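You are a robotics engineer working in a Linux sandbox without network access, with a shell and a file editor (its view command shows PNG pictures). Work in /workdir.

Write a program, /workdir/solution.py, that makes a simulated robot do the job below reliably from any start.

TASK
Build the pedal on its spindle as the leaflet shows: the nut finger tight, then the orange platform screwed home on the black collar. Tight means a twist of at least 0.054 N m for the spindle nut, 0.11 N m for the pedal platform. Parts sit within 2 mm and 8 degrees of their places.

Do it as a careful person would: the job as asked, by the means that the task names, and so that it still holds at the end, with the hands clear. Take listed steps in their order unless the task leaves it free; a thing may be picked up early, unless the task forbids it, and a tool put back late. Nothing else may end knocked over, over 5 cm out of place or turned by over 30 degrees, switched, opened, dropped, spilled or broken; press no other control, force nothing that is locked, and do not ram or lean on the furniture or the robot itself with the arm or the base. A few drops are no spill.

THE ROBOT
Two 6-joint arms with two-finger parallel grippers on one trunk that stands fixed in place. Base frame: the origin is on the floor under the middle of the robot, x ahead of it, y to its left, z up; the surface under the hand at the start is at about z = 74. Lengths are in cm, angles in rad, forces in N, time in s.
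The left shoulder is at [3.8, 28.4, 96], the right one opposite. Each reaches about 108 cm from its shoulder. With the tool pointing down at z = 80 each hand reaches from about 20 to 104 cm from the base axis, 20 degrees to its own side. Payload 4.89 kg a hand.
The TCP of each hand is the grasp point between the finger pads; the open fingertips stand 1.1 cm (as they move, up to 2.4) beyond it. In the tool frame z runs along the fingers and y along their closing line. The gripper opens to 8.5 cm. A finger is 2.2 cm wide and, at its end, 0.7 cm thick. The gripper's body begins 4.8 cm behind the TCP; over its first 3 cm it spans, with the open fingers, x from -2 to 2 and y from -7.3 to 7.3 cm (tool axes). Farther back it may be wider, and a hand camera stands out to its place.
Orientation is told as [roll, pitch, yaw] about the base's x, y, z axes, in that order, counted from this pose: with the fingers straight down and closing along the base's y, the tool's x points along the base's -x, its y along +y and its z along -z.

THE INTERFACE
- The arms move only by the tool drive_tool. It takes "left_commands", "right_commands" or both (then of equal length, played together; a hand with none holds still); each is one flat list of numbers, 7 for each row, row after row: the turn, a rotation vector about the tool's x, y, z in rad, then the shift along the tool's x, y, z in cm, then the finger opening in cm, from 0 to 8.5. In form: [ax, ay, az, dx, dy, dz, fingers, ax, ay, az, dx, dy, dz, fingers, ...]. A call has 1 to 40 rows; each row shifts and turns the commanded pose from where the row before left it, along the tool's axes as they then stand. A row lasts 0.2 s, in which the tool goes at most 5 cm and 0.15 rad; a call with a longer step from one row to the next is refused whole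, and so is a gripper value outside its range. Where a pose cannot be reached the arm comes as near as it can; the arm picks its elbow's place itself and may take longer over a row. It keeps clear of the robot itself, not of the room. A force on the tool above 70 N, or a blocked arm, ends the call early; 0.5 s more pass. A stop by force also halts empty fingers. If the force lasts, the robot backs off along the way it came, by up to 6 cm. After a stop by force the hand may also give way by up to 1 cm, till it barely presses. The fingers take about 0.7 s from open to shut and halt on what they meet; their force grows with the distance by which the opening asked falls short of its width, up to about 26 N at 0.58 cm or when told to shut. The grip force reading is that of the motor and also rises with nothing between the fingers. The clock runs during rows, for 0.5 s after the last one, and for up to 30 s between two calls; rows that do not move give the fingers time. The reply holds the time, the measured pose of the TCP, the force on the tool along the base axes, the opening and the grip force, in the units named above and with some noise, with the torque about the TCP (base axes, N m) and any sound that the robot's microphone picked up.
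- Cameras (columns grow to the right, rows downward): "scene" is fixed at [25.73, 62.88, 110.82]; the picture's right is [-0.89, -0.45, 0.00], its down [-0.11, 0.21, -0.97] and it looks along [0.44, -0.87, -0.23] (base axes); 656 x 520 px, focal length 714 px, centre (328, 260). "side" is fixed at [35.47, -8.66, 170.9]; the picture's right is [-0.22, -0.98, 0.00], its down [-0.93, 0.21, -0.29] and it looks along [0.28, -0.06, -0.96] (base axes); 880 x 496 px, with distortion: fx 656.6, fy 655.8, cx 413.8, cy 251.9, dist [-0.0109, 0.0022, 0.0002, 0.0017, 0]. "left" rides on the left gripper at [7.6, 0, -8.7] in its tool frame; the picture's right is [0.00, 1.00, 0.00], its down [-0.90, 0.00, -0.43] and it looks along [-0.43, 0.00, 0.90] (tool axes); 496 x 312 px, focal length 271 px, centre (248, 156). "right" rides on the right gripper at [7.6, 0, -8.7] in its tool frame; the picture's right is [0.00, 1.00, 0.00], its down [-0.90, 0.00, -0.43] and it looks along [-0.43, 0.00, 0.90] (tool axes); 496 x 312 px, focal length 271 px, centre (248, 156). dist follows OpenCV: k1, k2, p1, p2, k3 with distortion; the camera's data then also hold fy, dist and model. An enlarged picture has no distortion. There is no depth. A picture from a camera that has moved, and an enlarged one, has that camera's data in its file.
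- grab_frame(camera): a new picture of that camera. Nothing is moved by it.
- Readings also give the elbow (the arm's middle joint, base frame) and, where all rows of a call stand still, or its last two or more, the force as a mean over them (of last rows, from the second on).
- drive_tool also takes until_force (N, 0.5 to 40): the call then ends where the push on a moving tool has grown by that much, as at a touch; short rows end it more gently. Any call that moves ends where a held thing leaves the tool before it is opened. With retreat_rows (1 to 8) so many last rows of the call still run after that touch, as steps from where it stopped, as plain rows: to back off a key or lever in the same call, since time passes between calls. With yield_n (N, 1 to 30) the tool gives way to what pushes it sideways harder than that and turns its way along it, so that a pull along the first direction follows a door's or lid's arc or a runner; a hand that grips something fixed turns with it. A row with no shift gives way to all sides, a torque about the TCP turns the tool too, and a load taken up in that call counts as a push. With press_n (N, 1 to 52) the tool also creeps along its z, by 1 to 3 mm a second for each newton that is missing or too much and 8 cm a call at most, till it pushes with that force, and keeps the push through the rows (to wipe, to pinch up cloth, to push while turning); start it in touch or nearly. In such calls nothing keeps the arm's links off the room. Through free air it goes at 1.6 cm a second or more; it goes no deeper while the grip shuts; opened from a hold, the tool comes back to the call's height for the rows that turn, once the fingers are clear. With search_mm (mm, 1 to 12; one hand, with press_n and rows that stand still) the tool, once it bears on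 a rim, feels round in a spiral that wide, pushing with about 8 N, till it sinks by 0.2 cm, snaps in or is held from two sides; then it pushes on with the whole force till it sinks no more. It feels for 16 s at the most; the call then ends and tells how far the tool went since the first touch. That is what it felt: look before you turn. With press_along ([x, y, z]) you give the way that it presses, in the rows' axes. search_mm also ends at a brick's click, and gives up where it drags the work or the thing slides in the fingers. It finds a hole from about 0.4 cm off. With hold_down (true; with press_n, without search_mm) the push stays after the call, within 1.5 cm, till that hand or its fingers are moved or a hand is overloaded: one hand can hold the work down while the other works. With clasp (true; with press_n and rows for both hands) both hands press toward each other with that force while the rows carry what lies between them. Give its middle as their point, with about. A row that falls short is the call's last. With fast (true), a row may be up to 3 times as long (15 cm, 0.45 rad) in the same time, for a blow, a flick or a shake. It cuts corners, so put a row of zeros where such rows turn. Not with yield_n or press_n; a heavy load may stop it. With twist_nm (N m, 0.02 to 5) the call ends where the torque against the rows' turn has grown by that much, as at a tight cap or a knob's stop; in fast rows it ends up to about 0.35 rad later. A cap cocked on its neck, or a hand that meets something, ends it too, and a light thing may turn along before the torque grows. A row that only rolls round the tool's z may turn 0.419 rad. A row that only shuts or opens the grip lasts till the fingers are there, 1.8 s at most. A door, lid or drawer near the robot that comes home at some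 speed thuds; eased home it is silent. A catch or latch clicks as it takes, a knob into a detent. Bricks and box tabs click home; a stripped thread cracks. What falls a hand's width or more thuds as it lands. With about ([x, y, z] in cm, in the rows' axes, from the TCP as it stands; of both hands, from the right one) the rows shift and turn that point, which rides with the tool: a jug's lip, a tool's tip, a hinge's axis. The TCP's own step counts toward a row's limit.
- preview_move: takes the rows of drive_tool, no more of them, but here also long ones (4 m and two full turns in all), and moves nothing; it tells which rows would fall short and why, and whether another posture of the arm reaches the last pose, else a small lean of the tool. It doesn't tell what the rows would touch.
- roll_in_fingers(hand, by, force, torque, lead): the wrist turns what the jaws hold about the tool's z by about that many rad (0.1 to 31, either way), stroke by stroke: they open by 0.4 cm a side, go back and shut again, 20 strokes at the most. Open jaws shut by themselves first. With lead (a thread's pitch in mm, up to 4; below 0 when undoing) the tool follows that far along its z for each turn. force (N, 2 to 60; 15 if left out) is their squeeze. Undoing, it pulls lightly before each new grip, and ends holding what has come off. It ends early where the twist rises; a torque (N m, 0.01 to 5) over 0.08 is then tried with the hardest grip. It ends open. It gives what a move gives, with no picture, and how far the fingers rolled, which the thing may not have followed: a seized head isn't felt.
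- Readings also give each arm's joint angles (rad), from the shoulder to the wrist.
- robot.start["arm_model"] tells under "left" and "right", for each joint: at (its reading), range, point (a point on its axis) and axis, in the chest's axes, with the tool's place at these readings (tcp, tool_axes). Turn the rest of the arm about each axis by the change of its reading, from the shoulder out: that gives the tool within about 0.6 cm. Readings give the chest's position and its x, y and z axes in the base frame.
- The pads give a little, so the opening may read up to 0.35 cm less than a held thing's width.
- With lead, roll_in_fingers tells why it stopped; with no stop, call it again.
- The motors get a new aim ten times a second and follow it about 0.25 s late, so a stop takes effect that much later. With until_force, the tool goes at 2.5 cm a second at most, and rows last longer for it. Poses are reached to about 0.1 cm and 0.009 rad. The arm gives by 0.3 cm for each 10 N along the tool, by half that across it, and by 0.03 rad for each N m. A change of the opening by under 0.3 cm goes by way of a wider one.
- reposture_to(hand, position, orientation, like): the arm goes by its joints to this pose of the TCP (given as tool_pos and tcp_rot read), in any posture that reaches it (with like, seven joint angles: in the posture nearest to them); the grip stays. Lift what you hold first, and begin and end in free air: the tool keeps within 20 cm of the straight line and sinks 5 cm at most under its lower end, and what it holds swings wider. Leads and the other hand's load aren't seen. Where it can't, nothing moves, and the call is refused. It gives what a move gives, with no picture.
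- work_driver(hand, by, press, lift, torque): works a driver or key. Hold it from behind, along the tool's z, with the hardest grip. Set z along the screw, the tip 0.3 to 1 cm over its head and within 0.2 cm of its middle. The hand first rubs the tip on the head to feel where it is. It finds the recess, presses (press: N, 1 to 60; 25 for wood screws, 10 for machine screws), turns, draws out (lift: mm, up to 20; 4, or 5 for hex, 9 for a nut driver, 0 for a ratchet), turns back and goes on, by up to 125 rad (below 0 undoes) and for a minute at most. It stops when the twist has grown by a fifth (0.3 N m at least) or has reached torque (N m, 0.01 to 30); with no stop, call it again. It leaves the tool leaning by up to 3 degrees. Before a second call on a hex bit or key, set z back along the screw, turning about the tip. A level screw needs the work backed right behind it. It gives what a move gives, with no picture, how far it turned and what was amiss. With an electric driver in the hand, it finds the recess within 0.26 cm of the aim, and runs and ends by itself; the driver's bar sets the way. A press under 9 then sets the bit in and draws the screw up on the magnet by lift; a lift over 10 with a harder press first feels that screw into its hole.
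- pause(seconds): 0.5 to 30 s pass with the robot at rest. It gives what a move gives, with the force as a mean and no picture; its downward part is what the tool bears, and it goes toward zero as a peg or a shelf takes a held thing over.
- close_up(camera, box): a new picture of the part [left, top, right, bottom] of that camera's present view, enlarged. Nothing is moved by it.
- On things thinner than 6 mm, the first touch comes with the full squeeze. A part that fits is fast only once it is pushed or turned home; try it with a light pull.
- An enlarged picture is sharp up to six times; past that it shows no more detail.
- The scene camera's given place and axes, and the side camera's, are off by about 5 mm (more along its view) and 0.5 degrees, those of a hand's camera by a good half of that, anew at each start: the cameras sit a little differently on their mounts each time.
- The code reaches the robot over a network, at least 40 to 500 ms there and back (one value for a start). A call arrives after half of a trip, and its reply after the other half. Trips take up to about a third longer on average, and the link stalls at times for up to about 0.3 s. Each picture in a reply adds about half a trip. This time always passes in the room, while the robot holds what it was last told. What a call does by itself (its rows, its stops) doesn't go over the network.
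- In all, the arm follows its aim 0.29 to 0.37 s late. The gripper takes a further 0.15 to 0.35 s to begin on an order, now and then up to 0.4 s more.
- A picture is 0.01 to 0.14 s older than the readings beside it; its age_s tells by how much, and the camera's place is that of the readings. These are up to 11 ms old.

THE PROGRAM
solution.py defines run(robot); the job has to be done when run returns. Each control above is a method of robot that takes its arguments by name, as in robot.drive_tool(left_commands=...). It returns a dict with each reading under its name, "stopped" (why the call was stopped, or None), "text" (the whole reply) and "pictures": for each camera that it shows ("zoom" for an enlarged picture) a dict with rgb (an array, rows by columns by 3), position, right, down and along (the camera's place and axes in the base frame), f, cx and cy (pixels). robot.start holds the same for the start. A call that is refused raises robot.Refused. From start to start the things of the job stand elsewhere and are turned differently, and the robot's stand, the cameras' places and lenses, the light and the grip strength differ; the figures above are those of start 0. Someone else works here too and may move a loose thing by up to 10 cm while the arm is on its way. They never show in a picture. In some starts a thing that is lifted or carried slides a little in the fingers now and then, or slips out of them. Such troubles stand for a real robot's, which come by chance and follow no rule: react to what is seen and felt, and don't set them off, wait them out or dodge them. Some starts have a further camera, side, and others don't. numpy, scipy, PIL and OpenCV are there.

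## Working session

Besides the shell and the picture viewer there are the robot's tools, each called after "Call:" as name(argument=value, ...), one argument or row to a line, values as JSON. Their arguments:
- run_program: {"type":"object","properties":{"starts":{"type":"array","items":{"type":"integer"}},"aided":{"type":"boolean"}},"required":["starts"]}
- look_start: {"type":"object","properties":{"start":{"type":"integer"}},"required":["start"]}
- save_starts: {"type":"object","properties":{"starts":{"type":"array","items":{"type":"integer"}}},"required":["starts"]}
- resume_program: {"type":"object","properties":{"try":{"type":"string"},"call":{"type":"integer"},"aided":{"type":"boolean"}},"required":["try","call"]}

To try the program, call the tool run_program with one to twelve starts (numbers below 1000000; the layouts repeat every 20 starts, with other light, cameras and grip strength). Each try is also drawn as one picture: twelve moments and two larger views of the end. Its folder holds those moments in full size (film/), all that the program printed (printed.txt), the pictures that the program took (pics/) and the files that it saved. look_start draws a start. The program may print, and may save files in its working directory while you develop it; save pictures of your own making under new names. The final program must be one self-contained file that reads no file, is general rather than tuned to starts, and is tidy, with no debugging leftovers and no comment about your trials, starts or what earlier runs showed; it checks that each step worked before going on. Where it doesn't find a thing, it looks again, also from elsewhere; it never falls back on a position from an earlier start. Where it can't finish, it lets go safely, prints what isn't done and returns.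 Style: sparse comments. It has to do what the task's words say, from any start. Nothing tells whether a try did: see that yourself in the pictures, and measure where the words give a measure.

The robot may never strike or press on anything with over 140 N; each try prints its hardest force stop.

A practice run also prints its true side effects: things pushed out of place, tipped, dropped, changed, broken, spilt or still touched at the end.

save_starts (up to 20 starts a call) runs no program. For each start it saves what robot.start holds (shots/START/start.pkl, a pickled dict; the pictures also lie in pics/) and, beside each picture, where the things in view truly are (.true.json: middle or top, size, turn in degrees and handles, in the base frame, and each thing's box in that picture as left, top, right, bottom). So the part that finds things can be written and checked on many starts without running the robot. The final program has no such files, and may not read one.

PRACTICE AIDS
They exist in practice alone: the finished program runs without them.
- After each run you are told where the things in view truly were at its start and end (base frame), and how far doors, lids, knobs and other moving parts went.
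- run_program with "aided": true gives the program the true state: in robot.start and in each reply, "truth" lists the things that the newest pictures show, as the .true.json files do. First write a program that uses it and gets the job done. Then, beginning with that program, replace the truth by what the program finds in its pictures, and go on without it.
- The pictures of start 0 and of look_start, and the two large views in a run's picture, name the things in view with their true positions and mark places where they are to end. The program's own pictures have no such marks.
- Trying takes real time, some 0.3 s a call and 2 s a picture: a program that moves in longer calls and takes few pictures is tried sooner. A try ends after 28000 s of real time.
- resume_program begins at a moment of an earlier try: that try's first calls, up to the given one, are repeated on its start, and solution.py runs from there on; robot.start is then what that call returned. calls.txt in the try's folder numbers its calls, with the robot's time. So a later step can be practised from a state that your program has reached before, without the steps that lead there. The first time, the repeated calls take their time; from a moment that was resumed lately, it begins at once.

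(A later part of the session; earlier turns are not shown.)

```bash
cd /workdir && cat src/50_bench.py src/60_grasps.py
```

```text
# ---- What stands on the table; the heights here count from the top of the plates

TABLE, SHOULDER, STEP, TIP = -.8, 1.2, 7.8, 11.85
SPINDLE = [(1.5, 4.6), (.95, 5.55), (.55, STEP), (.3, TIP)]
Peg = namedtuple('Peg', 'place shoulder pin height')
PEGS = {'small parts': [Peg((-5, 2.5), .75, .52, 1.7), Peg((-5, -2.5), .475, .29, 1.8), Peg((0, 0), .475, .29, 3.),
                        Peg((4.8, 2.5), .475, .29, 1.8), Peg((4.8, -2.5), .875, .55, 2.7)],
        'large parts': [Peg((3.52, 0), 1., .65, 4.8), Peg((-5, 3), .475, .29, 1.9)]}


def without_specks(mask, size):
    return cv2.morphologyEx(mask.astype(np.uint8), cv2.MORPH_OPEN, np.ones((size, size), np.uint8))


class Bench:
    """The fixtures, the loose parts last seen, the parts on the spindle, and whatever else takes up room."""
    corner, size, cell = np.array([10., -100.]), np.array([120., 200.]), .25

    def __init__(self, plates, views):
        self.stand, *self.trays = self.plates = plates
        self.top = self.stand.middle[2] - SCREW_HEAD
        self.pegs = [peg._replace(place=at_height(tray.place(peg.place), self.top))
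                     for tray in self.trays for peg in PEGS[tray.name]]
        self.loose, self.fitted = [], []
        self.clutter, self.margin = self.map_ground(views)

    def spindle(self, height):
        return at_height(self.stand.middle, self.top + height)

    def cruising_height(self):
        return max(shape[:, 2].max() for shape in self.spindle_shapes()) + 5.3

    def map_ground(self, views):
        """Two maps: how high clutter may rise where all views miss the table, and how far open ground extends."""
        grid = level_grid(*zip(self.corner, self.corner + self.size), self.top + TABLE, self.cell)
        free = np.any([plate.covers(grid, .8) for plate in self.plates], 0)
        around = np.any([plate.covers(grid, 3) for plate in self.plates], 0) & ~free
        seen = np.zeros_like(free)
        for view in views:
            pixels = view.project(grid)
            visible = view.inside(pixels) & (view.sample(pixels, view.past_fingers(.6)) > .9)
            tones = view.sample(pixels, view.tones())
            unlike = abs(tones - np.median(tones[visible & around], 0))
            free |= without_specks(visible & np.all(unlike < [.7, .12, .12], -1), 7) > 0
            seen |= visible
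        blocked = without_specks(~free, 9)
        depth, margin = (cv2.distanceTransform(mask, cv2.DIST_L2, 5) * self.cell for mask in (blocked, 1 - blocked))
        highest = np.where(grid[..., 0] > self.stand.middle[0] - 8, 28, 2)
        return np.minimum(2.1 * depth + 1, highest) * (depth > 0) * seen, margin

    def lookup(self, chart, points):
        cells = np.clip((points[..., :2] - self.corner) / self.cell + .5, 0, np.array(chart.shape) - 1)
        return chart[cells[..., 0].astype(int), cells[..., 1].astype(int)]

    def lookouts(self, near):
        """Places to look at in turn, from this one outward, so as to cover the open ground."""
        places = (self.spindle(0) + level_grid((-17, 20), (-48, 49), 0, 12)).reshape(-1, 3)
        places = places[self.lookup(self.margin, places) > 0]
        return [at_height(near, self.top)] + sorted(places, key=lambda place: apart(place, near))

    def floors_near(self, spot, peg_within=0.):
        """The heights at which a part near this spot may rest."""
        floors = [self.top] if any(plate.covers(spot, 1) for plate in self.plates) else []
        if not any(plate.covers(spot, -1) for plate in self.plates):
            floors.append(self.top + TABLE)
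        if any(apart(peg.place, spot) < peg_within for peg in self.pegs):
            floors.append(self.top + SHOULDER)
        return floors

    def floor_under(self, part):
        return self.top + (0 if any(plate.covers(part.middle, .3) for plate in self.plates) else TABLE)

    def allows(self, part):
        """Whether a loose part can be here: on open ground, and neither sunk nor afloat."""
        lowest = part.points()[:, 2].min()
        in_clutter = self.lookup(self.clutter, part.points()).mean() > .3 * part.kind.half ** 2
        return not in_clutter and self.top + TABLE - .3 < lowest < self.top + SHOULDER + .8

    def spindle_shapes(self):
        lows = [0] + [high for _, high in SPINDLE]
        shapes = [self.spindle(0) + np.r_[circle(r, low)[0], circle(r, high)[0]]
                  for (r, high), low in zip(SPINDLE, lows)]
        return shapes + [part.points() for part in self.fitted]

    def shapes(self, without=None):
        """Convex obstacles, each as some points on it."""
        shapes = [plate.corners() - SCREW_HEAD * UP for plate in self.plates] + self.spindle_shapes()
        for peg in self.pegs:
            shapes += [peg.place + circle(peg.shoulder, SHOULDER)[0], peg.place + circle(peg.pin, peg.height)[0]]
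        if without and without.kind is PLATFORM and not without.erect:
            shapes += [without.middle + bar @ without.axes.T for bar in PLATFORM.bars()]
        return shapes + [part.points() for part in self.loose if part is not without]

    def update(self, kinds, views):
        """Looks for parts of these kinds in the views, and forgets those that the views should have shown."""
        parts = detect(kinds, views, self)

        def stale(old):
            in_view = sum(view.inside(view.project(old.middle), 20) for view in views) > len(views) / 2
            return old.kind in kinds and in_view or any(overlap(old, part) for part in parts)
        self.loose = [old for old in self.loose if not stale(old)] + parts


class Relief:
    """The height of everything round a point, grown sideways by several margins."""
    cell, half, margins = .06, 30., (.06, .12, .24, .42)

    def __init__(self, bench, middle, without=None):
        self.corner = middle[:2] - self.half
        grid = level_grid(*zip(self.corner, self.corner + 2 * self.half), 0, self.cell)
        heights = np.zeros(grid.shape[:2], np.float32)
        for shape in sorted(bench.shapes(without), key=lambda points: points[:, 2].max()):
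            fill_hull(heights, (shape[:, :2] - self.corner)[:, ::-1] / self.cell, shape[:, 2].max())
        heights = np.maximum(heights, bench.top + TABLE + bench.lookup(bench.clutter, grid)).astype(np.float32)
        sizes = [2 * round(margin / self.cell) + 1 for margin in self.margins]
        self.layers = [cv2.dilate(heights, cv2.getStructuringElement(cv2.MORPH_ELLIPSE, (n, n))) for n in sizes]

    def heights(self, points, layer=0):
        cells = np.clip((points[..., :2] - self.corner) / self.cell + .5, 0, min(self.layers[0].shape) - 1)
        return self.layers[layer][cells[..., 0].astype(int), cells[..., 1].astype(int)]

    def room(self, points):
        """The widest margin by which all these points are clear, or zero."""
        room = 0
        for layer, margin in enumerate(self.margins):
            if (points[:, 2] < self.heights(points, layer) + .02).any():
                break
            room = margin
        return room


def overlap(a, b):
    return np.linalg.norm(a.middle - b.middle) < .75 * (a.kind.radius + b.kind.radius)


def colour_spots(kind, view, bench):
    """Places on the table or the plates where this view shows a patch of the kind's colour."""
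    cue = kind.colour(*np.moveaxis(view.tones(), 2, 0)) * view.past_fingers()
    screws = [screw + circle(SCREW_R + .15, 0)[0] for plate in bench.plates for screw in plate.screws()]
    for shape in screws + bench.spindle_shapes():
        fill_hull(cue, view.project(shape + .12 * unit(shape - shape.mean(0))), 0)
    level = bench.top + kind.half
    size = (kind.radius + kind.half) / 2 * view.scale(view.on_level(view.centre, level))
    patches = cv2.GaussianBlur(cue.astype(np.float32), (0, 0), .7 * size)
    spots = view.on_level(peaks(patches, .13, int(2 * size) | 1, 30)[:, ::-1], level)
    return spots[bench.lookup(bench.clutter, spots) < 2 + 3 * kind.half][:6]


def detect(kinds, views, bench):
    """The loose parts of these kinds that the views show."""
    fits = []
    for kind in kinds:
        tried = []
        for i, view in enumerate(views):
            for spot in colour_spots(kind, view, bench):
                ray = unit(spot - view.origin)
                if all(np.linalg.norm(np.cross(old - spot, ray)) > max(kind.radius, kind.half) for old in tried):
                    part = fit_part(kind, spot, views[i:] + views[:i], bench)
                    if bench.allows(part) and plausible(part, views):
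                        fits.append(part)
                    tried.append(part.middle if part in fits else spot)
    parts = []
    for part in sorted(fits, key=lambda p: -p.evidence):
        if not any(overlap(part, other) for other in parts):
            parts.append(part)
    return parts


# ---- Choosing grasps

FINGER_HALF, TIP_CLEARANCE, LOWEST_PITCH, HIGHEST_PITCH = 1.1, .03, -.66, 1.05
Grasp = namedtuple('Grasp', 'tcp axes width opening')


class Load:
    """A part in the fingers, in the tool's axes."""

    def __init__(self, part, tcp, tool):
        self.kind, self.middle, self.axes = part.kind, (part.middle - tcp) @ tool, tool.T @ part.axes
        self.endwise = abs(self.axes[1, 2]) > .7
        self.width = self.gap = 2 * (part.kind.half if self.endwise else part.kind.radius)

    def part(self, tcp=np.zeros(3), tool=np.eye(3)):
        return Part(self.kind, tcp + tool @ self.middle, tool @ self.axes)

    def upright_pitch(self):
        return np.arctan2(self.axes[0, 2], -self.axes[2, 2])

    def upright_at(self, point, yaw):
        """The tool's pose that holds the part upright with its lower end at this point."""
        axes = pointing(yaw, self.upright_pitch())
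        return point - axes @ (self.middle - self.kind.half * self.axes[:, 2]), axes

    def purchase(self):
        """How well the pads cover the lines along which they touch the part; one is plenty."""
        if self.endwise:
            contacts, length = circle(.7 * self.kind.radius, 0)[0], 1.
        else:
            low, high = self.kind.handle
            contacts, length = np.linspace(low, high, 21)[:, None] * UP, max(1, (high - low) / .8)
        x, _, z = (self.middle + contacts @ self.axes.T).T
        return np.mean((abs(x) < FINGER_HALF - .12) & (z < tip_reach(self.width) - .06)) * length

    def setting_down(self, lying):
        """The pitch at which to set the part down, how far it then leans, and how far it has to fall."""
        kind = self.kind
        wanted = wrap(self.upright_pitch() + np.pi * np.array([-.5, .5] if lying else [0, kind.reversible]))
        wanted = wanted * (not self.endwise)
        pitches = np.clip(wanted, -HIGHEST_PITCH if kind is PLATFORM and not lying else LOWEST_PITCH, HIGHEST_PITCH)
        best = np.argmin(abs(wanted - pitches))
        axes = pointing(0, pitches[best])
        fingers_end = axes[2, 2] * tip_reach(self.width) - FINGER_HALF * abs(axes[2, 0])
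        drop = self.part(tool=axes).points()[:, 2].min() - fingers_end + TIP_CLEARANCE
        return pitches[best], abs(wanted - pitches)[best], max(drop, 0)


@functools.lru_cache
def gripper_points(gap, opening):
    """Points on those faces of the gripper that can be its underside, in the tool's axes."""
    points = []
    for box, spacing in zip(finger_boxes(gap, opening) + BODY_BOXES, (.15, .25, .4, .5, .5, .5, .8, 1.2)):
        x, y, z = (np.linspace(low, high, int((high - low) / spacing) + 2) for low, high in box)
        points += [*itertools.product(x, y, z[-1:]), *itertools.product(x[[0, -1]], y, z[:-1])]
    return np.r_[points, np.array(points) * [1, -1, 1]]


def closings(part, step):
    """The yaws at which the fingers close squarely on the part, each with the part's width that way."""
    kind, turns = part.kind, np.arange(4) * np.pi / 2
    if abs(part.axes[2, 2]) < .99:
        ways = zip(bearing_of(part.axes[:, 2]) + turns, [kind.width, 2 * kind.half] * 2)
        ways = [(yaw, width) for yaw, width in ways if width == kind.width or width < 3 and not part.leaning]
    elif kind.flats:
        first = bearing_of(part.axes[:, 0]) + np.pi / 2
        ways = [(first + 2 * np.pi * k / kind.flats, kind.width) for k in range(kind.flats)]
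    else:
        ways = [(k * step, kind.width) for k in range(-int(np.pi / step), int(np.pi / step) + 1)]
    return [(wrap(yaw), width) for yaw, width in ways if abs(wrap(yaw)) < 3.05]


def tcp_for(point, axes, width, aside, depth, floor):
    """The TCP that has this point so far aside and so far behind the tips, or as deep as the floor lets."""
    tips = point + axes @ [-aside, 0, depth]
    short = floor + TIP_CLEARANCE - (tips[2] - FINGER_HALF * abs(axes[2, 0]))
    return tips - axes[:, 2] * (tip_reach(width) + max(short, 0) / -axes[2, 2])


def clear_grasps(tcp, axes, width, relief):
    """The grasps at this pose that touch nothing else, each with a mark for the room that it leaves."""
    for extra in (1., .6):
        room = relief.room(tcp + gripper_points(width, width + extra) @ axes.T)
        if room:
            yield np.log(room) + 1.5 * extra, Grasp(tcp, axes, width, width + extra)


def mounting_grasp(part, bench, relief):
    """The best grasp from straight above with which the part can go onto the spindle, if there is one."""
    kind, floor, options = part.kind, bench.floor_under(part), []
    for (yaw, width), aside in itertools.product(closings(part, .09), [0] if kind.flats else [0, -.3, .3]):
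        if part.tilt < .01 and abs(yaw) < 2.4:
            axes = pointing(yaw)
            tcp = tcp_for(part.grip_point(), axes, width, aside, kind.grip_depth, floor)
            options += [(mark - .2 * abs(yaw) - 3 * abs(aside), grasp)
                        for mark, grasp in clear_grasps(tcp, axes, width, relief)]
    return max(options, key=lambda option: option[0])[1] if options else None


def shifting_grasps(part, bench, relief):
    """Ways, best first, to move the part into the open: (grasp, whether it has to be laid on its side for now)."""
    kind, floor, options = part.kind, bench.floor_under(part), []
    may_lean = {False: .58 * np.arctan(kind.radius / kind.half), True: .15}
    may_lie = part.tilt > 1 and kind.half > .8 * kind.radius
    for (yaw, width), pitch in itertools.product(closings(part, .2), np.linspace(LOWEST_PITCH, HIGHEST_PITCH, 14)):
        axes = pointing(yaw, pitch)
        for aside in np.arange(-1.4 * kind.grain, 1.41 * kind.grain, .07):
            point = part.grip_point() if width == kind.width else part.middle
            tcp = tcp_for(point, axes, width, aside, .5 * kind.grain, floor)
            load = Load(part, tcp, axes)
            hold = min(load.purchase(), 1)
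            for lying in [] if hold < .45 else [True] if load.endwise else {False, may_lie}:
                put_pitch, lean, drop = load.setting_down(lying)
                merit = 2 * hold - 2 * drop - 1.5 * lean - 3 * lying - .8 * abs(aside) / kind.grain
                merit -= .4 * abs(pitch) + .4 * abs(put_pitch) + .1 * abs(yaw)
                if lean < may_lean[lying] and drop < .7:
                    options += [(merit + .6 * mark, grasp, lying)
                                for mark, grasp in clear_grasps(tcp, axes, width, relief)]
    return [option[1:] for option in sorted(options, key=lambda option: -option[0])]


def free_places(load, pitch, near, bench, relief):
    """Poses, nearest first, at which the load can be let go on open, level ground well away from any edge."""
    kind, points = load.kind, gripper_points(load.width, load.width + 1)
    spots = (near * [1, 1, 0] + level_grid((-12, 13), (-18, 19), 0, 1.5)).reshape(-1, 3)
    spots = spots[bench.lookup(bench.margin, spots) > 7]
    around = np.concatenate([circle(r, 0)[0] for r in np.arange(0, 4.5 + kind.half / 2, .4)])
    for spot in sorted(spots, key=lambda spot: apart(spot, near)):
        floors = relief.heights(spot + around)
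        if np.ptp(floors) > .01 or floors.max() > bench.top + .01:
            continue
        for yaw in np.array([0, .4, -.4, .7, -.7, 1, -1, 1.3, -1.3]) * np.pi / 2:
            axes = pointing(yaw, pitch)
            lowest = min(load.part(tool=axes).points()[:, 2].min(), (points @ axes[2]).min() - TIP_CLEARANCE)
            tcp = at_height(spot - axes @ load.middle, floors[0] - lowest)
            if relief.room(tcp + points @ axes.T) > .4:
                yield tcp, axes
```

```bash
cd /workdir && cat src/70_hand.py
```

```text
# ---- What a hand can do at the bench

GLANCES = [(0, 0), (-.9, 0), (.9, 0), (0, .4), (-1.6, .2), (1.6, .2), (-.5, .6), (.5, .6), (-.6, -.4), (.6, -.4)]


class Hand(Arm):
    bench = load = last_place = None

    def route(self, goal, axes):
        """Waypoints up to a safe height, across, and down to this pose."""
        safe, step = self.bench.cruising_height(), 4.
        if self.load:
            safe, step = safe + max(0, np.linalg.norm(self.load.part().points(), axis=1).max() - 3.5), 2.
        start, end = (at_height(point, max(point[2], safe)) for point in (self.aim, goal))
        halfway = pointing(*(yaw_and_pitch(self.aim_axes) + yaw_and_pitch(axes)) / 2)
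        return [(start, self.aim_axes, 2.), ((start + end) / 2, halfway, step), (end, axes, step), (goal, axes, 2.)]

    def travel(self, goal, axes):
        self.go(self.route(goal, axes))
        self.check_load()

    def park(self):
        self.travel(self.bench.spindle(29) + [-18, 32 * self.sign, 0], pointing())

    def holds(self):
        return self.load is not None and self.read('finger_gap') > self.load.gap - .35

    def check_load(self):
        if self.load and not self.holds():
            raise Mishap(f'the {self.load.kind.name} has slipped out')

    def held(self):
        return self.load.part(*self.pose())

    def glance(self, point, zoom, distance=27.):
        """Up to three pictures of this point, from sides on which nothing stands in the way."""
        relief, points = Relief(self.bench, point), gripper_points(OPEN, OPEN)

        def hidden(angles):
            ray = point - np.arange(1.8, 14, .3)[:, None] * (pointing(*angles) @ CAMERA_AXES[:, 2])
            return np.any(relief.heights(ray) > np.maximum(ray[:, 2], point[2] + 2))
        poses, views, self.opening = [], [], OPEN
        for angles in sorted(GLANCES, key=hidden):
            axes = pointing(*angles)
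            tcp = viewpoint(point, axes, distance)
            tcp[2] = max(tcp[2], self.bench.cruising_height() - 1)
            if len(poses) < 3 and relief.room(tcp + points @ axes.T) > .4 and self.reaches(self.route(tcp, axes)):
                poses.append((tcp, axes))
        poses.sort(key=lambda pose: yaw_and_pitch(pose[1])[0], reverse=bool(yaw_and_pitch(self.aim_axes)[0] > 0))
        for tcp, axes in poses:
            self.travel(tcp, axes)
            views.append(self.look(point, zoom))
        return views

    def examine(self, rough, wanted):
        """Measures a part from close by; gives None if it turns out to be none."""
        bench, kind = self.bench, rough.kind
        views = self.glance(rough.middle, kind.zoom)
        if len(views) < 2:
            return None
        rivals = [other for other in wanted if other is kind or {other, kind} == {BEARING, NUT}]
        part = max((fit_part(other, rough.middle, views, bench) for other in rivals), key=lambda p: p.evidence)
        return part if bench.allows(part) and plausible(part, views) else None

    def locate(self, kind, wanted):
        """Yields the loose parts of this kind, looking farther and farther round the place where one should be."""
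        bench, known = self.bench, []
        for place in bench.lookouts(self.last_place):
            bench.update(wanted, self.glance(place + kind.half * UP, max(1., .3 * kind.zoom)))
            for rough in sorted((p for p in bench.loose if p.kind is kind), key=lambda p: p.tilt - p.match):
                if not any(overlap(rough, other) for other in known):
                    bench.loose.remove(rough)
                    part = self.examine(rough, wanted)
                    if part:
                        bench.loose.append(part)
                        known.append(part)
                        if part.kind is kind:
                            yield part

    def grip(self, width):
        """Shuts the fingers gently on a part of this width."""
        steps = max(1, int((self.opening - width) / .32))
        for opening in np.linspace(self.opening, width, steps + 1)[1:]:
            self.fingers(opening)
        gap = self.fingers(0)
        if abs(gap - width) > .25:
            raise Mishap('the fingers have missed the part')
        return gap

    def take(self, part, grasp):
        """Goes down over the part, as far as planned or until the fingertips touch, and grips it."""
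        self.move(grasp.tcp + 2.2 * UP, grasp.axes, 1.)
        self.feel(grasp.tcp + .3 * UP, 4, .3)
        if self.pose()[0][2] < grasp.tcp[2] + .55:
            self.feel(grasp.tcp - .12 * UP, 3, .08)
        if self.pose()[0][2] > grasp.tcp[2] + .3:
            raise Mishap('something is in the way of the fingers')
        gap = self.grip(grasp.width)
        self.load = Load(part, *self.pose())
        self.load.middle[1], self.load.gap = 0, gap

    def pick(self, part, grasp):
        kind, self.last_place = part.kind, part.middle
        self.opening = grasp.opening
        self.travel(grasp.tcp + 4 * UP, grasp.axes)
        view = self.look(part.middle, min(kind.zoom, 4))
        now = refine(part, [Edges(view, part.middle, .03 * kind.grain)], np.eye(6)[:2], .06)
        if apart(now.middle, part.middle) > .25 or not plausible(now, [view]):
            raise Mishap(f'the {kind.name} has been moved')
        self.take(part, grasp)
        self.bench.loose.remove(part)
        self.move(self.aim + (4.2 if kind is PLATFORM else 2.2) * UP, step=.5)
        self.check_load()

    def let_go(self):
        width = self.load.width if self.load else self.read('finger_gap')
        self.load = None
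        self.fingers(min(OPEN, width + .9))

    def set_down(self, lying=False):
        """Sets what the hand holds down on open ground in front of the plates."""
        bench = self.bench
        near = bench.spindle(0) + [-14, np.clip(self.aim[1] - bench.stand.middle[1], -16, 16), 0]
        places = free_places(self.load, self.load.setting_down(lying)[0], near, bench, Relief(bench, near))
        for tcp, axes in itertools.islice(places, 40):
            if self.reaches(self.route(tcp, axes)):
                self.travel(tcp + 1.5 * UP, axes)
                self.feel(tcp - .2 * UP, 3, .15)
                self.last_place = self.held().middle
                self.let_go()
                return self.move(self.aim - 3.5 * axes[:, 2], step=1.)
        raise GiveUp(f'there is no room to set the {self.load.kind.name} down')

    def fetch(self, kind, wanted):
        """Takes up a part of this kind, upright and from above; one that lies awkwardly is first moved."""
        for part in self.locate(kind, wanted):
            relief = Relief(self.bench, part.middle, part)
            grasp = mounting_grasp(part, self.bench, relief)
            if grasp:
                return self.pick(part, grasp)
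            for grasp, lying in shifting_grasps(part, self.bench, relief)[:200]:
                if self.reaches(self.route(grasp.tcp, grasp.axes)):
                    self.pick(part, grasp)
                    self.set_down(lying)
                    raise Mishap(f'the {kind.name} had to be moved first')
        raise GiveUp(f'no {kind.name} is to be found where the fingers can take it')

    def search(self, width, force=8.):
        """Presses the load down, feeling round in a spiral this wide (mm) if it bears on a rim."""
        stop = self.drive([[0] * 6 + [self.opening]] * 2, press_n=force, search_mm=width)
        self.aim, self.aim_axes = self.pose()
        self.check_load()
        return stop or ''

    def slide_on(self, below, yaw=0.):
        """Lowers the load down the spindle until it bears on something under this height."""
        for width in (3, 3, 4, 6):
            height = min(self.held().bottom()[2] - self.bench.top, TIP + .3)
            self.feel(self.load.upright_at(self.bench.spindle(height), yaw)[0], 3, axes=pointing(yaw))
            self.search(width)
            if self.held().bottom()[2] < self.bench.top + below:
                return
            self.move(self.aim + .4 * UP, step=.4)
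        raise Mishap(f'the {self.load.kind.name} does not go onto the spindle')

    def start_thread(self, yaw, stroke):
        """Sets the nut on the spindle's tip and turns it, until a light pull shows that the thread has caught."""
        for attempt in range(5):
            self.roll(yaw_and_pitch(self.aim_axes)[0] - yaw)
            self.settle(*self.load.upright_at(self.bench.spindle(TIP + .35), yaw))
            self.feel(self.aim - UP, 2.5, .05)
            if attempt:
                self.search(3, 3.)
            self.roll(stroke, .3, press_n=3)
            self.check_load()
            resting = self.aim
            if self.feel(resting + .4 * UP, 3, .06) and self.holds():
                return self.follow([(resting, self.aim_axes, .2)])
            self.check_load()
            self.move(self.aim + .4 * UP, step=.4)
        raise Mishap('the nut does not catch on the thread')

    def inspect(self, kind, lowest):
        """The part of this kind that sits on the spindle at this height or above, if there is one."""
        point, views = self.bench.spindle(lowest + kind.half), []
        self.opening = OPEN
        for yaw in (-.5, .5) if self.aim_axes[0, 1] > 0 else (.5, -.5):
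            axes = pointing(yaw, -.55)
            tcp = viewpoint(point, axes, 27)
            self.travel(at_height(tcp, max(tcp[2], self.bench.cruising_height())), axes)
            views.append(self.look(point + UP * (kind is not PLATFORM), min(kind.zoom, 4)))
        edges = [Edges(view, point, .03 * kind.grain) for view in views]
        rises = np.arange(-.2, max(TIP - lowest, 1) + .2, .04)[:, None] * UP
        stances = [axes for axes in kind.stances() if axes[2, 2] > .99]
        part = max((best_shift(Part(kind, point, axes), edges, rises) for axes in stances), key=lambda p: p.evidence)
        part = refine(part, [Edges(view, point, .02 * kind.grain) for view in views], all_freedoms(part), .04)
        return part if plausible(part, views) and apart(part.middle, point) < .5 else None

    def roll(self, angle, step=.4, lead=0., **options):
        """Turns about the tool's z, sinking by lead for each turn; tells why it stopped, if it did."""
        n = int(abs(angle) / step) + 1
        depths = np.round(np.linspace(0, lead * angle / (2 * np.pi), n + 1), 2)
        stop = self.drive([[0, 0, angle / n, 0, 0, sink, self.opening] for sink in np.diff(depths)], **options)
        self.aim, self.aim_axes = self.aim + depths[-1] * self.aim_axes[:, 2], self.aim_axes @ rot([0, 0, angle])
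        if stop or 'press_n' in options:
            self.aim, self.aim_axes = self.pose()
        return stop

    def twist(self, readings=5):
        """The mean twist with which the tool is tightening."""
        values = [self.read('wrist_torque')[2]]
        while len(values) < readings:
            self.note(self.robot.pause(seconds=.5))
            values.append(self.read('wrist_torque')[2])
        return np.mean(values)

    def tighten(self, goal, most, step=.04):
        """Turns on in small steps until the twist has reached the goal; gives the highest twist on the way."""
        twists, highest = [0., 0.], 0.
        for _ in range(int(most / step)):
            self.roll(step)
            twists.append(self.twist())
            highest = max(highest, np.mean(twists[-3:]))
            if highest > goal:
                break
        return highest
```

```bash
cd /workdir && cat src/80_job.py; cat devrun.py; cat solution.py; cat tools/dev_solution.py
```

```text
# ---- The job

STACK = [(SEAL, 5.55), (COLLAR, 5.95), (BEARING, 7.8), (SLEEVE, 8.3), (BEARING, 10.5)]
NUT_SEAT, PLATFORM_SEAT, THREAD_PITCH = 11.05, 6.95, .1
NUT_TWIST, PLATFORM_TWIST, MARGIN = .054, .11, .02
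RIGHT_SHOULDER = np.array([3.8, -28.4, 96])
HOLD_YAW, HOLD_POSTURE = -.5, [.5, .2, 0, 1.7, .3, -1.57, 0]
TOUR = [(4, 0, -.35, 32), (14, -1.1, 0, 30), (5, 0, 0, 29), (16, 0, .45, 31), (6, 1.1, 0, 29), (15, .5, -.35, 32)]


class Job:
    def __init__(self, robot):
        readings = dict(robot.start)
        self.robot = robot
        self.hands = self.left, self.right = [Hand(robot, side, readings) for side in ('left', 'right')]
        self.bench = self.way_back = None
        self.todo = [kind for kind, _ in STACK] + [NUT, PLATFORM]

    def wanted(self, kind):
        """The kinds of part to look out for along with this one."""
        return [other for other in dict.fromkeys(self.todo) if (other is PLATFORM) == (kind is PLATFORM)]

    def find_stand(self):
        sightings = [s for hand in self.hands for s in find_plates(hand.look())]
        for (x, y), hand in itertools.product([(52, 16), (66, 20), (52, 40), (40, 16)], self.hands):
            if any(count == 4 and plate.name == 'stand' for count, plate in sightings):
                break
            hand.move(np.array([x, y * hand.sign, 112.]), pointing())
            sightings += find_plates(hand.look())
        if not best_plate(sightings, 'stand'):
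            raise GiveUp('the stand is nowhere to be seen')
        return best_plate(sightings, 'stand').middle

    def survey(self):
        """Both cameras tour the plates, which gives their places and the cameras' exact mounts."""
        middle, views = self.find_stand(), []
        for hand in self.hands:
            hand.move(at_height(hand.aim, max(hand.aim[2], middle[2] + 29)))
        for nearer in (0, 3, -3):
            for hand, other in itertools.permutations(self.hands):
                other.move(middle + [-18, 32 * other.sign, 29], pointing())
                for aside, yaw, pitch, distance in TOUR:
                    axes = pointing(yaw * hand.sign, pitch)
                    hand.move(viewpoint(middle + [-nearer, aside * hand.sign, 0], axes, distance), axes)
                    views.append(hand.look())
            sightings = [s for view in views for s in find_plates(view)]
            plates = [best_plate(sightings, name, middle) for name in PLATES]
            if all(plates) and calibrate(self.hands, views, plates):
                for hand in self.hands:
                    balance_colours(hand, views, plates[1:])
                self.bench = self.left.bench = self.right.bench = Bench(plates, views)
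                self.right.last_place = self.bench.pegs[-2].place
                next(self.right.locate(PLATFORM, [PLATFORM]), None)
                return self.right.park()
        raise GiveUp('the stand and the trays could not be measured')

    def recover(self, hand):
        """Empties a hand after a mishap."""
        if hand.holds():
            hand.set_down()
        elif hand.load:
            hand.last_place = hand.held().middle
        hand.let_go()

    def mount(self, hand, kind, seat, put_on, tray):
        """Fetches a part and puts it on, again and again until it is seen on the spindle; gives its pose there."""
        bench, hand.last_place, trouble = self.bench, tray.middle, None
        for _ in range(10):
            try:
                hand.fetch(kind, self.wanted(kind))
                hand.travel(*hand.load.upright_at(bench.spindle(TIP + 1.5), 0))
                put_on()
                hand.last_place = bench.spindle(0)
                hand.let_go()
            except Mishap as mishap:
                trouble = mishap
                self.recover(hand)
                if apart(hand.last_place, bench.spindle(0)) > 3:
                    continue
            bench.fitted.append(Part(kind, bench.spindle(seat + kind.half), np.eye(3)))
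            part = hand.inspect(kind, seat)
            if part:
                return part
            bench.fitted.pop()
        raise GiveUp(str(trouble or f'the {kind.name} does not stay on the spindle'))

    def stack(self, kind, seat):
        hand, bench = self.left, self.bench
        part = self.mount(hand, kind, seat, lambda: hand.slide_on((STEP if seat < STEP else TIP) - .5), bench.trays[0])
        if part.bottom()[2] > bench.top + seat + (1.4 if kind is SEAL else .17):
            raise GiveUp(f'the {kind.name} is stuck')

    def yaw_from_shoulder(self, turn):
        """The right hand's yaw over the spindle when its wrist is turned so far from the middle of its range."""
        return min(bearing_of(self.bench.spindle(0) - RIGHT_SHOULDER) + turn, 3.05)

    def room_to_turn(self):
        return yaw_and_pitch(self.right.aim_axes)[0] - self.yaw_from_shoulder(-2.9)

    def screw_nut(self):
        hand, bench, nut = self.right, self.bench, None
        yaw, stroke, source = self.yaw_from_shoulder(2.7), 5 * np.pi / 3, bench.trays[1]
        for _ in range(4):
            nut = nut or self.mount(hand, NUT, NUT_SEAT, lambda: hand.start_thread(yaw, stroke), source)
            twist = self.run_down(nut, yaw, stroke)
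            nut, source = hand.inspect(NUT, NUT_SEAT), bench.stand
            if not nut:
                bench.fitted.pop()
            elif twist > NUT_TWIST + MARGIN and nut.bottom()[2] < bench.top + NUT_SEAT + .17:
                return
        raise GiveUp('the nut does not come tight on its seat')

    def run_down(self, nut, yaw, stroke):
        """Turns the nut down stroke by stroke with a light grip, then tightens it; gives the twist reached."""
        hand, bench = self.right, self.bench
        yaw -= (yaw + np.pi / 2 - bearing_of(nut.axes[:, 0])) % (np.pi / 3)
        stroke -= np.pi / 3 * (yaw - stroke < self.yaw_from_shoulder(-2.9))
        height, twist = nut.bottom()[2] - bench.top, 0.
        hand.opening = 2.
        hand.travel(bench.spindle(TIP + 4), pointing(yaw))
        for _ in range(12):
            hand.roll(yaw_and_pitch(hand.aim_axes)[0] - yaw)
            hand.settle(bench.spindle(max(height, NUT_SEAT) + .17 + tip_reach(1)), pointing(yaw), .08)
            if hand.fingers(NUT.width - .25) < NUT.width - .15:
                break
            if hand.roll(stroke, .3, THREAD_PITCH, twist_nm=.05):
                twist = self.tighten_nut()
                if twist > NUT_TWIST + MARGIN:
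                    break
            height -= THREAD_PITCH * stroke / (2 * np.pi)
            hand.fingers(2.)
        hand.fingers(2.)
        return twist

    def tighten_nut(self):
        hand = self.right
        hand.fingers(2.)
        if self.room_to_turn() < 1.5:
            hand.roll(-2 * np.pi / 3)
        hand.settle(self.bench.spindle(NUT_SEAT + .17 + tip_reach(1)), pointing(yaw_and_pitch(hand.aim_axes)[0]), .08)
        hand.fingers(0)
        return hand.tighten(NUT_TWIST + 2 * MARGIN, 1.4)

    def hold_collar(self):
        """The left hand takes the collar from the side, under the platform's frame; gives the way back."""
        hand, bench = self.left, self.bench
        axes, ahead = pointing(HOLD_YAW + np.pi, 1.45), heading(HOLD_YAW)
        grip = bench.spindle(6.15) - 1.61 * axes[:, 2]
        way = [hand.aim, at_height(grip - 16 * ahead, bench.top + 21), at_height(grip - 10 * ahead, bench.top + 11.2),
               grip - 4 * ahead]
        self.way_back = way[::-1], hand.read('joint angles')
        hand.opening = 5.
        hand.repose(hand.aim, axes, HOLD_POSTURE)
        hand.go([(point, axes, 2.5) for point in way[1:]])
        hand.settle(way[-1], axes)
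        hand.feel(hand.aim + 4 * ahead, 6, .4)
        if apart(hand.pose()[0], grip) > .5:
            raise Mishap('something is in the way of the collar')
        hand.fingers(3.1)
        hand.grip(COLLAR.width)

    def release_collar(self):
        hand, (way, posture), self.way_back = self.left, self.way_back, None
        hand.fingers(5.)
        way = [point for point in way if point[2] > hand.aim[2] - .5]
        hand.go([(point, hand.aim_axes, 2.5) for point in way])
        hand.repose(hand.aim, pointing(), posture)

    def grip_hub(self, platform, turn):
        """The right hand takes the top of the platform's hub, with its wrist turned up to so far."""
        hand, most = self.right, self.yaw_from_shoulder(turn)
        yaw = most - (most + np.pi / 2 - bearing_of(platform.axes[:, 0])) % np.pi
        tcp = at_height(self.bench.spindle(0), platform.middle[2] + PLATFORM.half + .2)
        hand.opening = 3.4
        hand.travel(tcp + 3.4 * UP, pointing(yaw))
        hand.settle(tcp + 2.6 * UP, pointing(yaw), .08)
        hand.feel(hand.aim - 2.6 * UP, 5, .4)
        if hand.pose()[0][2] > tcp[2] + .5:
            raise Mishap('the fingers have come down on the platform')
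        hand.fingers(2.6)
        hand.grip(PLATFORM.width)

    def follow_hand(self, platform, before):
        turned = yaw_and_pitch(self.right.pose()[1])[0] - yaw_and_pitch(before)[0]
        return platform.moved(np.zeros(3), turned * UP)

    def screw_home(self, platform):
        """Screws the platform onto the held collar by half turns; gives the twist reached."""
        hand, twist = self.right, 0.
        hand.travel(self.bench.spindle(TIP + 14), pointing())
        try:
            self.hold_collar()
            for _ in range(14):
                self.grip_hub(platform, 2.9)
                before = hand.pose()[1]
                if twist > .06 or hand.roll(min(np.pi, self.room_to_turn()), .25, THREAD_PITCH, twist_nm=.06):
                    twist = hand.tighten(PLATFORM_TWIST + 2.5 * MARGIN, min(1.1, self.room_to_turn()))
                platform = self.follow_hand(platform, before)
                platform.middle[2] = max(platform.middle[2] - THREAD_PITCH / 2,
                                         self.bench.top + PLATFORM_SEAT + PLATFORM.half)
                hand.fingers(3.4)
                if twist > PLATFORM_TWIST + MARGIN:
                    break
        except Mishap:
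            hand.fingers(3.4)
        hand.move(self.bench.spindle(TIP + 14), step=1.5)
        if self.way_back:
            self.release_collar()
        return twist

    def screw_platform(self):
        hand, bench = self.right, self.bench

        def put_on():
            yaw = self.yaw_from_shoulder(2.2)
            hand.roll(yaw_and_pitch(hand.aim_axes)[0] - yaw, .25)
            hand.slide_on(TIP - 2.3, yaw)
        platform = self.mount(hand, PLATFORM, PLATFORM_SEAT, put_on, bench.trays[1])
        for _ in range(3):
            twist = self.screw_home(platform)
            platform = hand.inspect(PLATFORM, PLATFORM_SEAT) or platform
            if twist > PLATFORM_TWIST + MARGIN and platform.bottom()[2] < bench.top + PLATFORM_SEAT + .2:
                return self.align(platform)
        raise GiveUp('the platform does not come tight on the collar')

    def align(self, platform):
        """Spins the finished pedal until its frame lies along the stand, as in the leaflet."""
        hand = self.right
        for _ in range(4):
            error = wrap(bearing_of(platform.axes[:, 0]) - self.bench.stand.yaw, np.pi)
            if abs(error) < .05:
                return
            self.grip_hub(platform, 1.5)
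            hand.roll(wrap(yaw_and_pitch(hand.aim_axes)[0] + np.pi / 2 - self.bench.stand.yaw, np.pi), .15)
            hand.fingers(3.4)
            hand.move(hand.aim + 3.4 * UP, step=1.)
            platform = hand.inspect(PLATFORM, PLATFORM_SEAT) or platform
        raise GiveUp('the platform does not stay in line with the stand')

    def build(self):
        self.survey()
        for kind, seat in STACK:
            self.stack(kind, seat)
            self.todo.remove(kind)
        self.left.park()
        self.screw_nut()
        self.todo.remove(NUT)
        self.screw_platform()
        self.todo.remove(PLATFORM)

    def withdraw(self):
        """Lets go of whatever is held and takes both hands away."""
        for hand in self.right, self.left:
            try:
                if hand is self.left and self.way_back:
                    self.release_collar()
                self.recover(hand)
                hand.park()
            except (GiveUp, Mishap, self.robot.Refused):
                hand.let_go()


def run(robot):
    job = Job(robot)
    try:
        job.build()
    except (GiveUp, Mishap, robot.Refused) as trouble:
        print(f'Not done: {", ".join(kind.name for kind in job.todo)} ({trouble}).')
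    if job.bench:
        job.withdraw()
"""Dev wrapper: traces calls of the program and logs pictures."""
import functools, time, traceback, pickle, builtins, numpy as np
OUT=[]
def print(*a): OUT.append(' '.join(str(x) for x in a))
def fmt(x):
    n=type(x).__name__
    if n=='Part':
        return f"<{x.kind.name} {np.round(x.middle,2).tolist()} tilt{np.degrees(x.tilt):.0f} yaw{np.degrees(np.arctan2(x.axes[1,0],x.axes[0,0])):.0f} m{x.match:.2f} e{x.evidence:.1f}>"
    if n in('Kind','Hexagon','Frame'): return x.name
    if n=='Grasp': return f"G({np.round(x.tcp,2).tolist()} {fmt(x.axes)} w{x.width:.2f} op{x.opening:.2f})"
    if n in('Hand','Arm'): return x.side
    if isinstance(x,np.ndarray):
        if x.shape==(3,3):
            yaw=np.arctan2(-x[0,1],x[1,1]); return f"yp({yaw:.2f},{np.arctan2(-x[0,2]*np.cos(yaw)-x[1,2]*np.sin(yaw),-x[2,2]):.2f})"
        return str(np.round(x,2).tolist()) if x.size<8 else f'arr{x.shape}'
    if isinstance(x,(float,np.floating)): return f'{x:.3f}'
    if isinstance(x,(list,tuple)): return '['+', '.join(fmt(i) for i in x[:7])+(f' ..{len(x)}' if len(x)>7 else '')+']'
    if isinstance(x,str): return x[:70]
    if x is None or isinstance(x,(int,bool,np.bool_)): return str(x)
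    return n
class Spy:
    def __init__(s,robot):
        s._r=robot; s.start=robot.start; s.Refused=robot.Refused; s.log=[]; s.stack=[]; s.n=0; s.seen={}
        s.last={k:v for k,v in robot.start.items() if k not in('pictures','arm_model','truth','text')}
        s.truth=robot.start.get('truth')
    def __getattr__(s,name):
        f=getattr(s._r,name)
        def call(**k):
            s.n+=1; r=f(**k)
            s.last.update({a:b for a,b in r.items() if a not in('pictures','arm_model','truth','text')})
            snd=[l for l in r['text'].split('\n') if 'sound' in l.lower()]
            if snd: print('      SOUND',snd)
            if r.get('stopped') and 'as much as was asked' not in r['stopped'] and 'sank and bears' not in r['stopped']: print('      STOP',name,r['stopped'][:230])
            for c,p in (r.get('pictures') or {}).items():
                s.truth=r.get('truth')
                s.log.append(dict(p,cam=k.get('camera'),read=dict(s.last),truth=r.get('truth'),tag='/'.join(s.stack[-2:]),n=s.n))
            return r
        return call
def short(t): return f"{t['name'].split()[-1]} {t['centre']} y{t['yaw']:.0f} t{t['tilt']}"
def install(P,spy,trace,quiet=()):
    def wrap(owner,name):
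        f=getattr(owner,name)
        @functools.wraps(f)
        def g(*a,**k):
            d=len(spy.stack); hand=a[0] if a and type(a[0]).__name__=='Hand' else None
            args=', '.join(fmt(x) for x in a if x is not hand and type(x).__name__ not in('Job','Bench','Relief'))
            head=f"{' '*d}{hand.side[0]+'.' if hand else ''}{name}({args[:170]}{' '+fmt(list(k.items())) if k else ''})"
            if name not in quiet: print(f"n{spy.n} t{spy.last['clock']:.0f} {head}")
            spy.stack.append(name); t=time.process_time(); n0=len(spy.log)
            try: r=f(*a,**k)
            except BaseException as e:
                print(f"n{spy.n} {head} RAISED {type(e).__name__} {str(e)[:150]}"); raise
            finally: spy.stack.pop()
            out=f"n{spy.n} t{spy.last['clock']:.0f} {head if name in quiet else ' '*d+name} -> {fmt(r)}"
            if hand:
                h=hand.side; L=spy.last
                out+=f" | at {L[h+'_tool_pos']} d{(hand.pose()[0]-hand.aim).round(2).tolist()} F{L[h+'_contact_force']} Tz{L[h+'_wrist_torque'][2]} gap{L[h+'_finger_gap']}/{L[h+'_grip_force']}"
                if hand.load and name in('take','search'): out+=f" load{hand.load.middle.round(2).tolist()} bot{(hand.held().bottom()-hand.bench.spindle(0)).round(2).tolist()}"
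            if len(spy.log)>n0 and name not in('survey','stack','fetch','screw_nut','screw_platform'): out+=f" pic{len(spy.log)-1}"
            if type(r).__name__=='Part' and spy.truth:
                tt=[t for t in spy.truth if r.kind.name in t['name']]
                if tt: out+=' TRUE '+short(min(tt,key=lambda t:np.linalg.norm(t['centre']-r.middle)))
            if time.process_time()-t>3 and name in quiet: out+=f' cpu{time.process_time()-t:.0f}'
            print(out); return r
        setattr(owner,name,g)
    for n in trace:
        owner=next((o for o in(P.Job,P.Hand,P) if hasattr(o,n)),None)
        if owner is not None: wrap(owner,n)
LOUD='stack screw_nut screw_platform pick set_down start_thread screw_home align'.split()
QUIET='survey calibrate examine detect take search slide_on recover fetch inspect roll tighten repose run_down hold_collar release_collar grip_hub grip'.split()
def main(robot,P,body=None,loud=(),quiet=()):
    spy=Spy(robot); jobs=[]
    init=P.Job.__init__
    def i2(s,r): init(s,r); jobs.append(s)
    P.Job.__init__=i2
    install(P,spy,LOUD+QUIET+list(loud)+list(quiet),QUIET+list(quiet))
    try: (body or P.run)(spy)
    except Exception: print(traceback.format_exc()); builtins.print(traceback.format_exc()[-300:])
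    finally:
        j=jobs[0] if jobs else None; st=None
        if j is not None and j.bench is not None:
            st=dict(plates=[(p.name,p.middle,p.yaw) for p in j.bench.plates],clutter=j.bench.clutter.astype(np.float16),margin=j.bench.margin.astype(np.float16),cams={h.side:(h.mount,h.grey) for h in j.hands})
            print('PLATES',[(p.middle.round(3).tolist(),round(p.yaw,4)) for p in j.bench.plates])
        pickle.dump(dict(log=spy.log,state=st),open('log.pkl','wb'))
        print('END clock',spy.last['clock'],'calls',spy.n,'pics',len(spy.log)); builtins.print(OUT[-1]); open('trace.txt','w').write('\n'.join(OUT)+'\n')
def restore(P,robot,run):
    """A Job with the calibration of an earlier try."""
    st=pickle.load(open(f'/workdir/runs/{run}/log.pkl','rb'))['state']
    job=P.Job(robot); plates=[P.Plate(*p) for p in st['plates']]
    old=P.Bench.map_ground; P.Bench.map_ground=lambda s,v: (st['clutter'].astype(float),st['margin'].astype(float))
    job.bench=job.left.bench=job.right.bench=P.Bench(plates,[]); P.Bench.map_ground=old
    for h in job.hands: h.mount,h.grey=st['cams'][h.side]
    return job
def true_of(spy,name,near):
    tt=[t for t in spy.truth or [] if name in t['name']]
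    return short(min(tt,key=lambda t:np.linalg.norm(np.array(t['centre'])-near))) if tt else None
def carry_on(P,spy,done,stop=7,run=None):
    """Goes on from a state in which `done` parts sit on the spindle."""
    job=restore(P,spy,run) if run else P.Job(spy)
    seats=P.STACK+[(P.NUT,P.NUT_SEAT),(P.PLATFORM,P.PLATFORM_SEAT)]
    for h in job.hands: h.fingers(8.5)
    job.todo=job.todo[done:]
    if not run: job.survey()
    job.bench.fitted=[P.Part(k,job.bench.spindle(s+k.half),np.eye(3)) for k,s in seats[:done]]
    try:
        for k,s in seats[done:stop]:
            if k is P.NUT: job.left.park(); job.screw_nut()
            elif k is P.PLATFORM: job.screw_platform()
            else: job.stack(k,s)
            job.todo.remove(k)
    except (P.GiveUp,P.Mishap) as e: print('GAVE UP',e); builtins.print('GAVE UP',e)
    return job
def inject(P,spy,rng,plan):
    """Practice only: drops the load at a random row of its carry; plan = {kind name: times}."""
    drive=P.Arm.drive; pick=P.Hand.pick; sd=P.Hand.set_down; state=dict(left=None)
    def pick2(h,part,grasp):
        state['left']=None
        if plan.get(part.kind.name,0)>0 and abs(P.yaw_and_pitch(grasp.axes)[1])<.01 and part.tilt<.01:
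            state['left']=int(rng.integers(*((9,32) if part.kind is P.PLATFORM else (5,22))))
        return pick(h,part,grasp)
    def drive2(h,rows,**o):
        if getattr(h,'load',None) and state['left'] is not None and not o:
            if state['left']>=len(rows): state['left']-=len(rows)-1
            else:
                k=state['left']; state['left']=None; plan[h.load.kind.name]-=1
                rows=rows[:k]+[list(r[:6])+[h.load.width+1.] for r in rows[k:k+3]]
                drive(h,rows); drive(h,[[0]*6+[0]])
                print('      DROP',h.load.kind.name,'at',(h.pose()[0]-h.bench.spindle(0)).round(1).tolist())
                return 'injected: the held thing left the tool'
        elif o and getattr(h,'load',None): state['left']=None
        return drive(h,rows,**o)
    P.Arm.drive=drive2; P.Hand.pick=pick2
def drop_test(P,spy,plan,kinds=range(7)):
    """Drops and fetches again; a part that cannot be fetched is skipped."""
    rng=np.random.default_rng(int(abs(spy.start['left_tool_pos'][0]*1e4+spy.start['right_tool_pos'][1]*1e3))+plan.pop('seed',0))
    inject(P,spy,rng,plan); job=P.Job(spy); job.survey()
    seats=P.STACK+[(P.NUT,P.NUT_SEAT),(P.PLATFORM,P.PLATFORM_SEAT)]
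    for i,(k,s) in enumerate(seats):
        h=job.left if i<5 else job.right
        if i==5: job.left.park()
        if i not in kinds: continue
        try:
            if i<5: job.mount(h,k,s,lambda: h.slide_on((P.STEP if s<P.STEP else P.TIP)-.5),job.bench.trays[0])
            elif i==5: job.mount(h,k,s,lambda: h.start_thread(job.yaw_from_shoulder(2.7),5*np.pi/3),job.bench.trays[1])
            else: job.mount(h,k,s,lambda: h.slide_on(P.TIP-1),job.bench.trays[1])
            print('RESULT',k.name,'ok')
        except (P.GiveUp,P.Mishap) as e:
            print('RESULT',k.name,'FAILED',e); builtins.print('FAILED',k.name,e)
            try: job.recover(h)
            except Exception: h.let_go()
        job.todo.remove(k)
import sys; sys.path.insert(0,'/workdir')
import prog, devrun
lo=prog.Bench.lookouts
prog.Bench.lookouts=lambda s,near: lo(s,near)[:9]
def run(robot): devrun.main(robot, prog, lambda spy: devrun.drop_test(prog,spy,dict(seal=1,collar=1,bearing=2,sleeve=1,nut=1,platform=1)))
import sys; sys.path.insert(0,'/workdir')
import prog, devrun
def run(robot): devrun.main(robot, prog)
```

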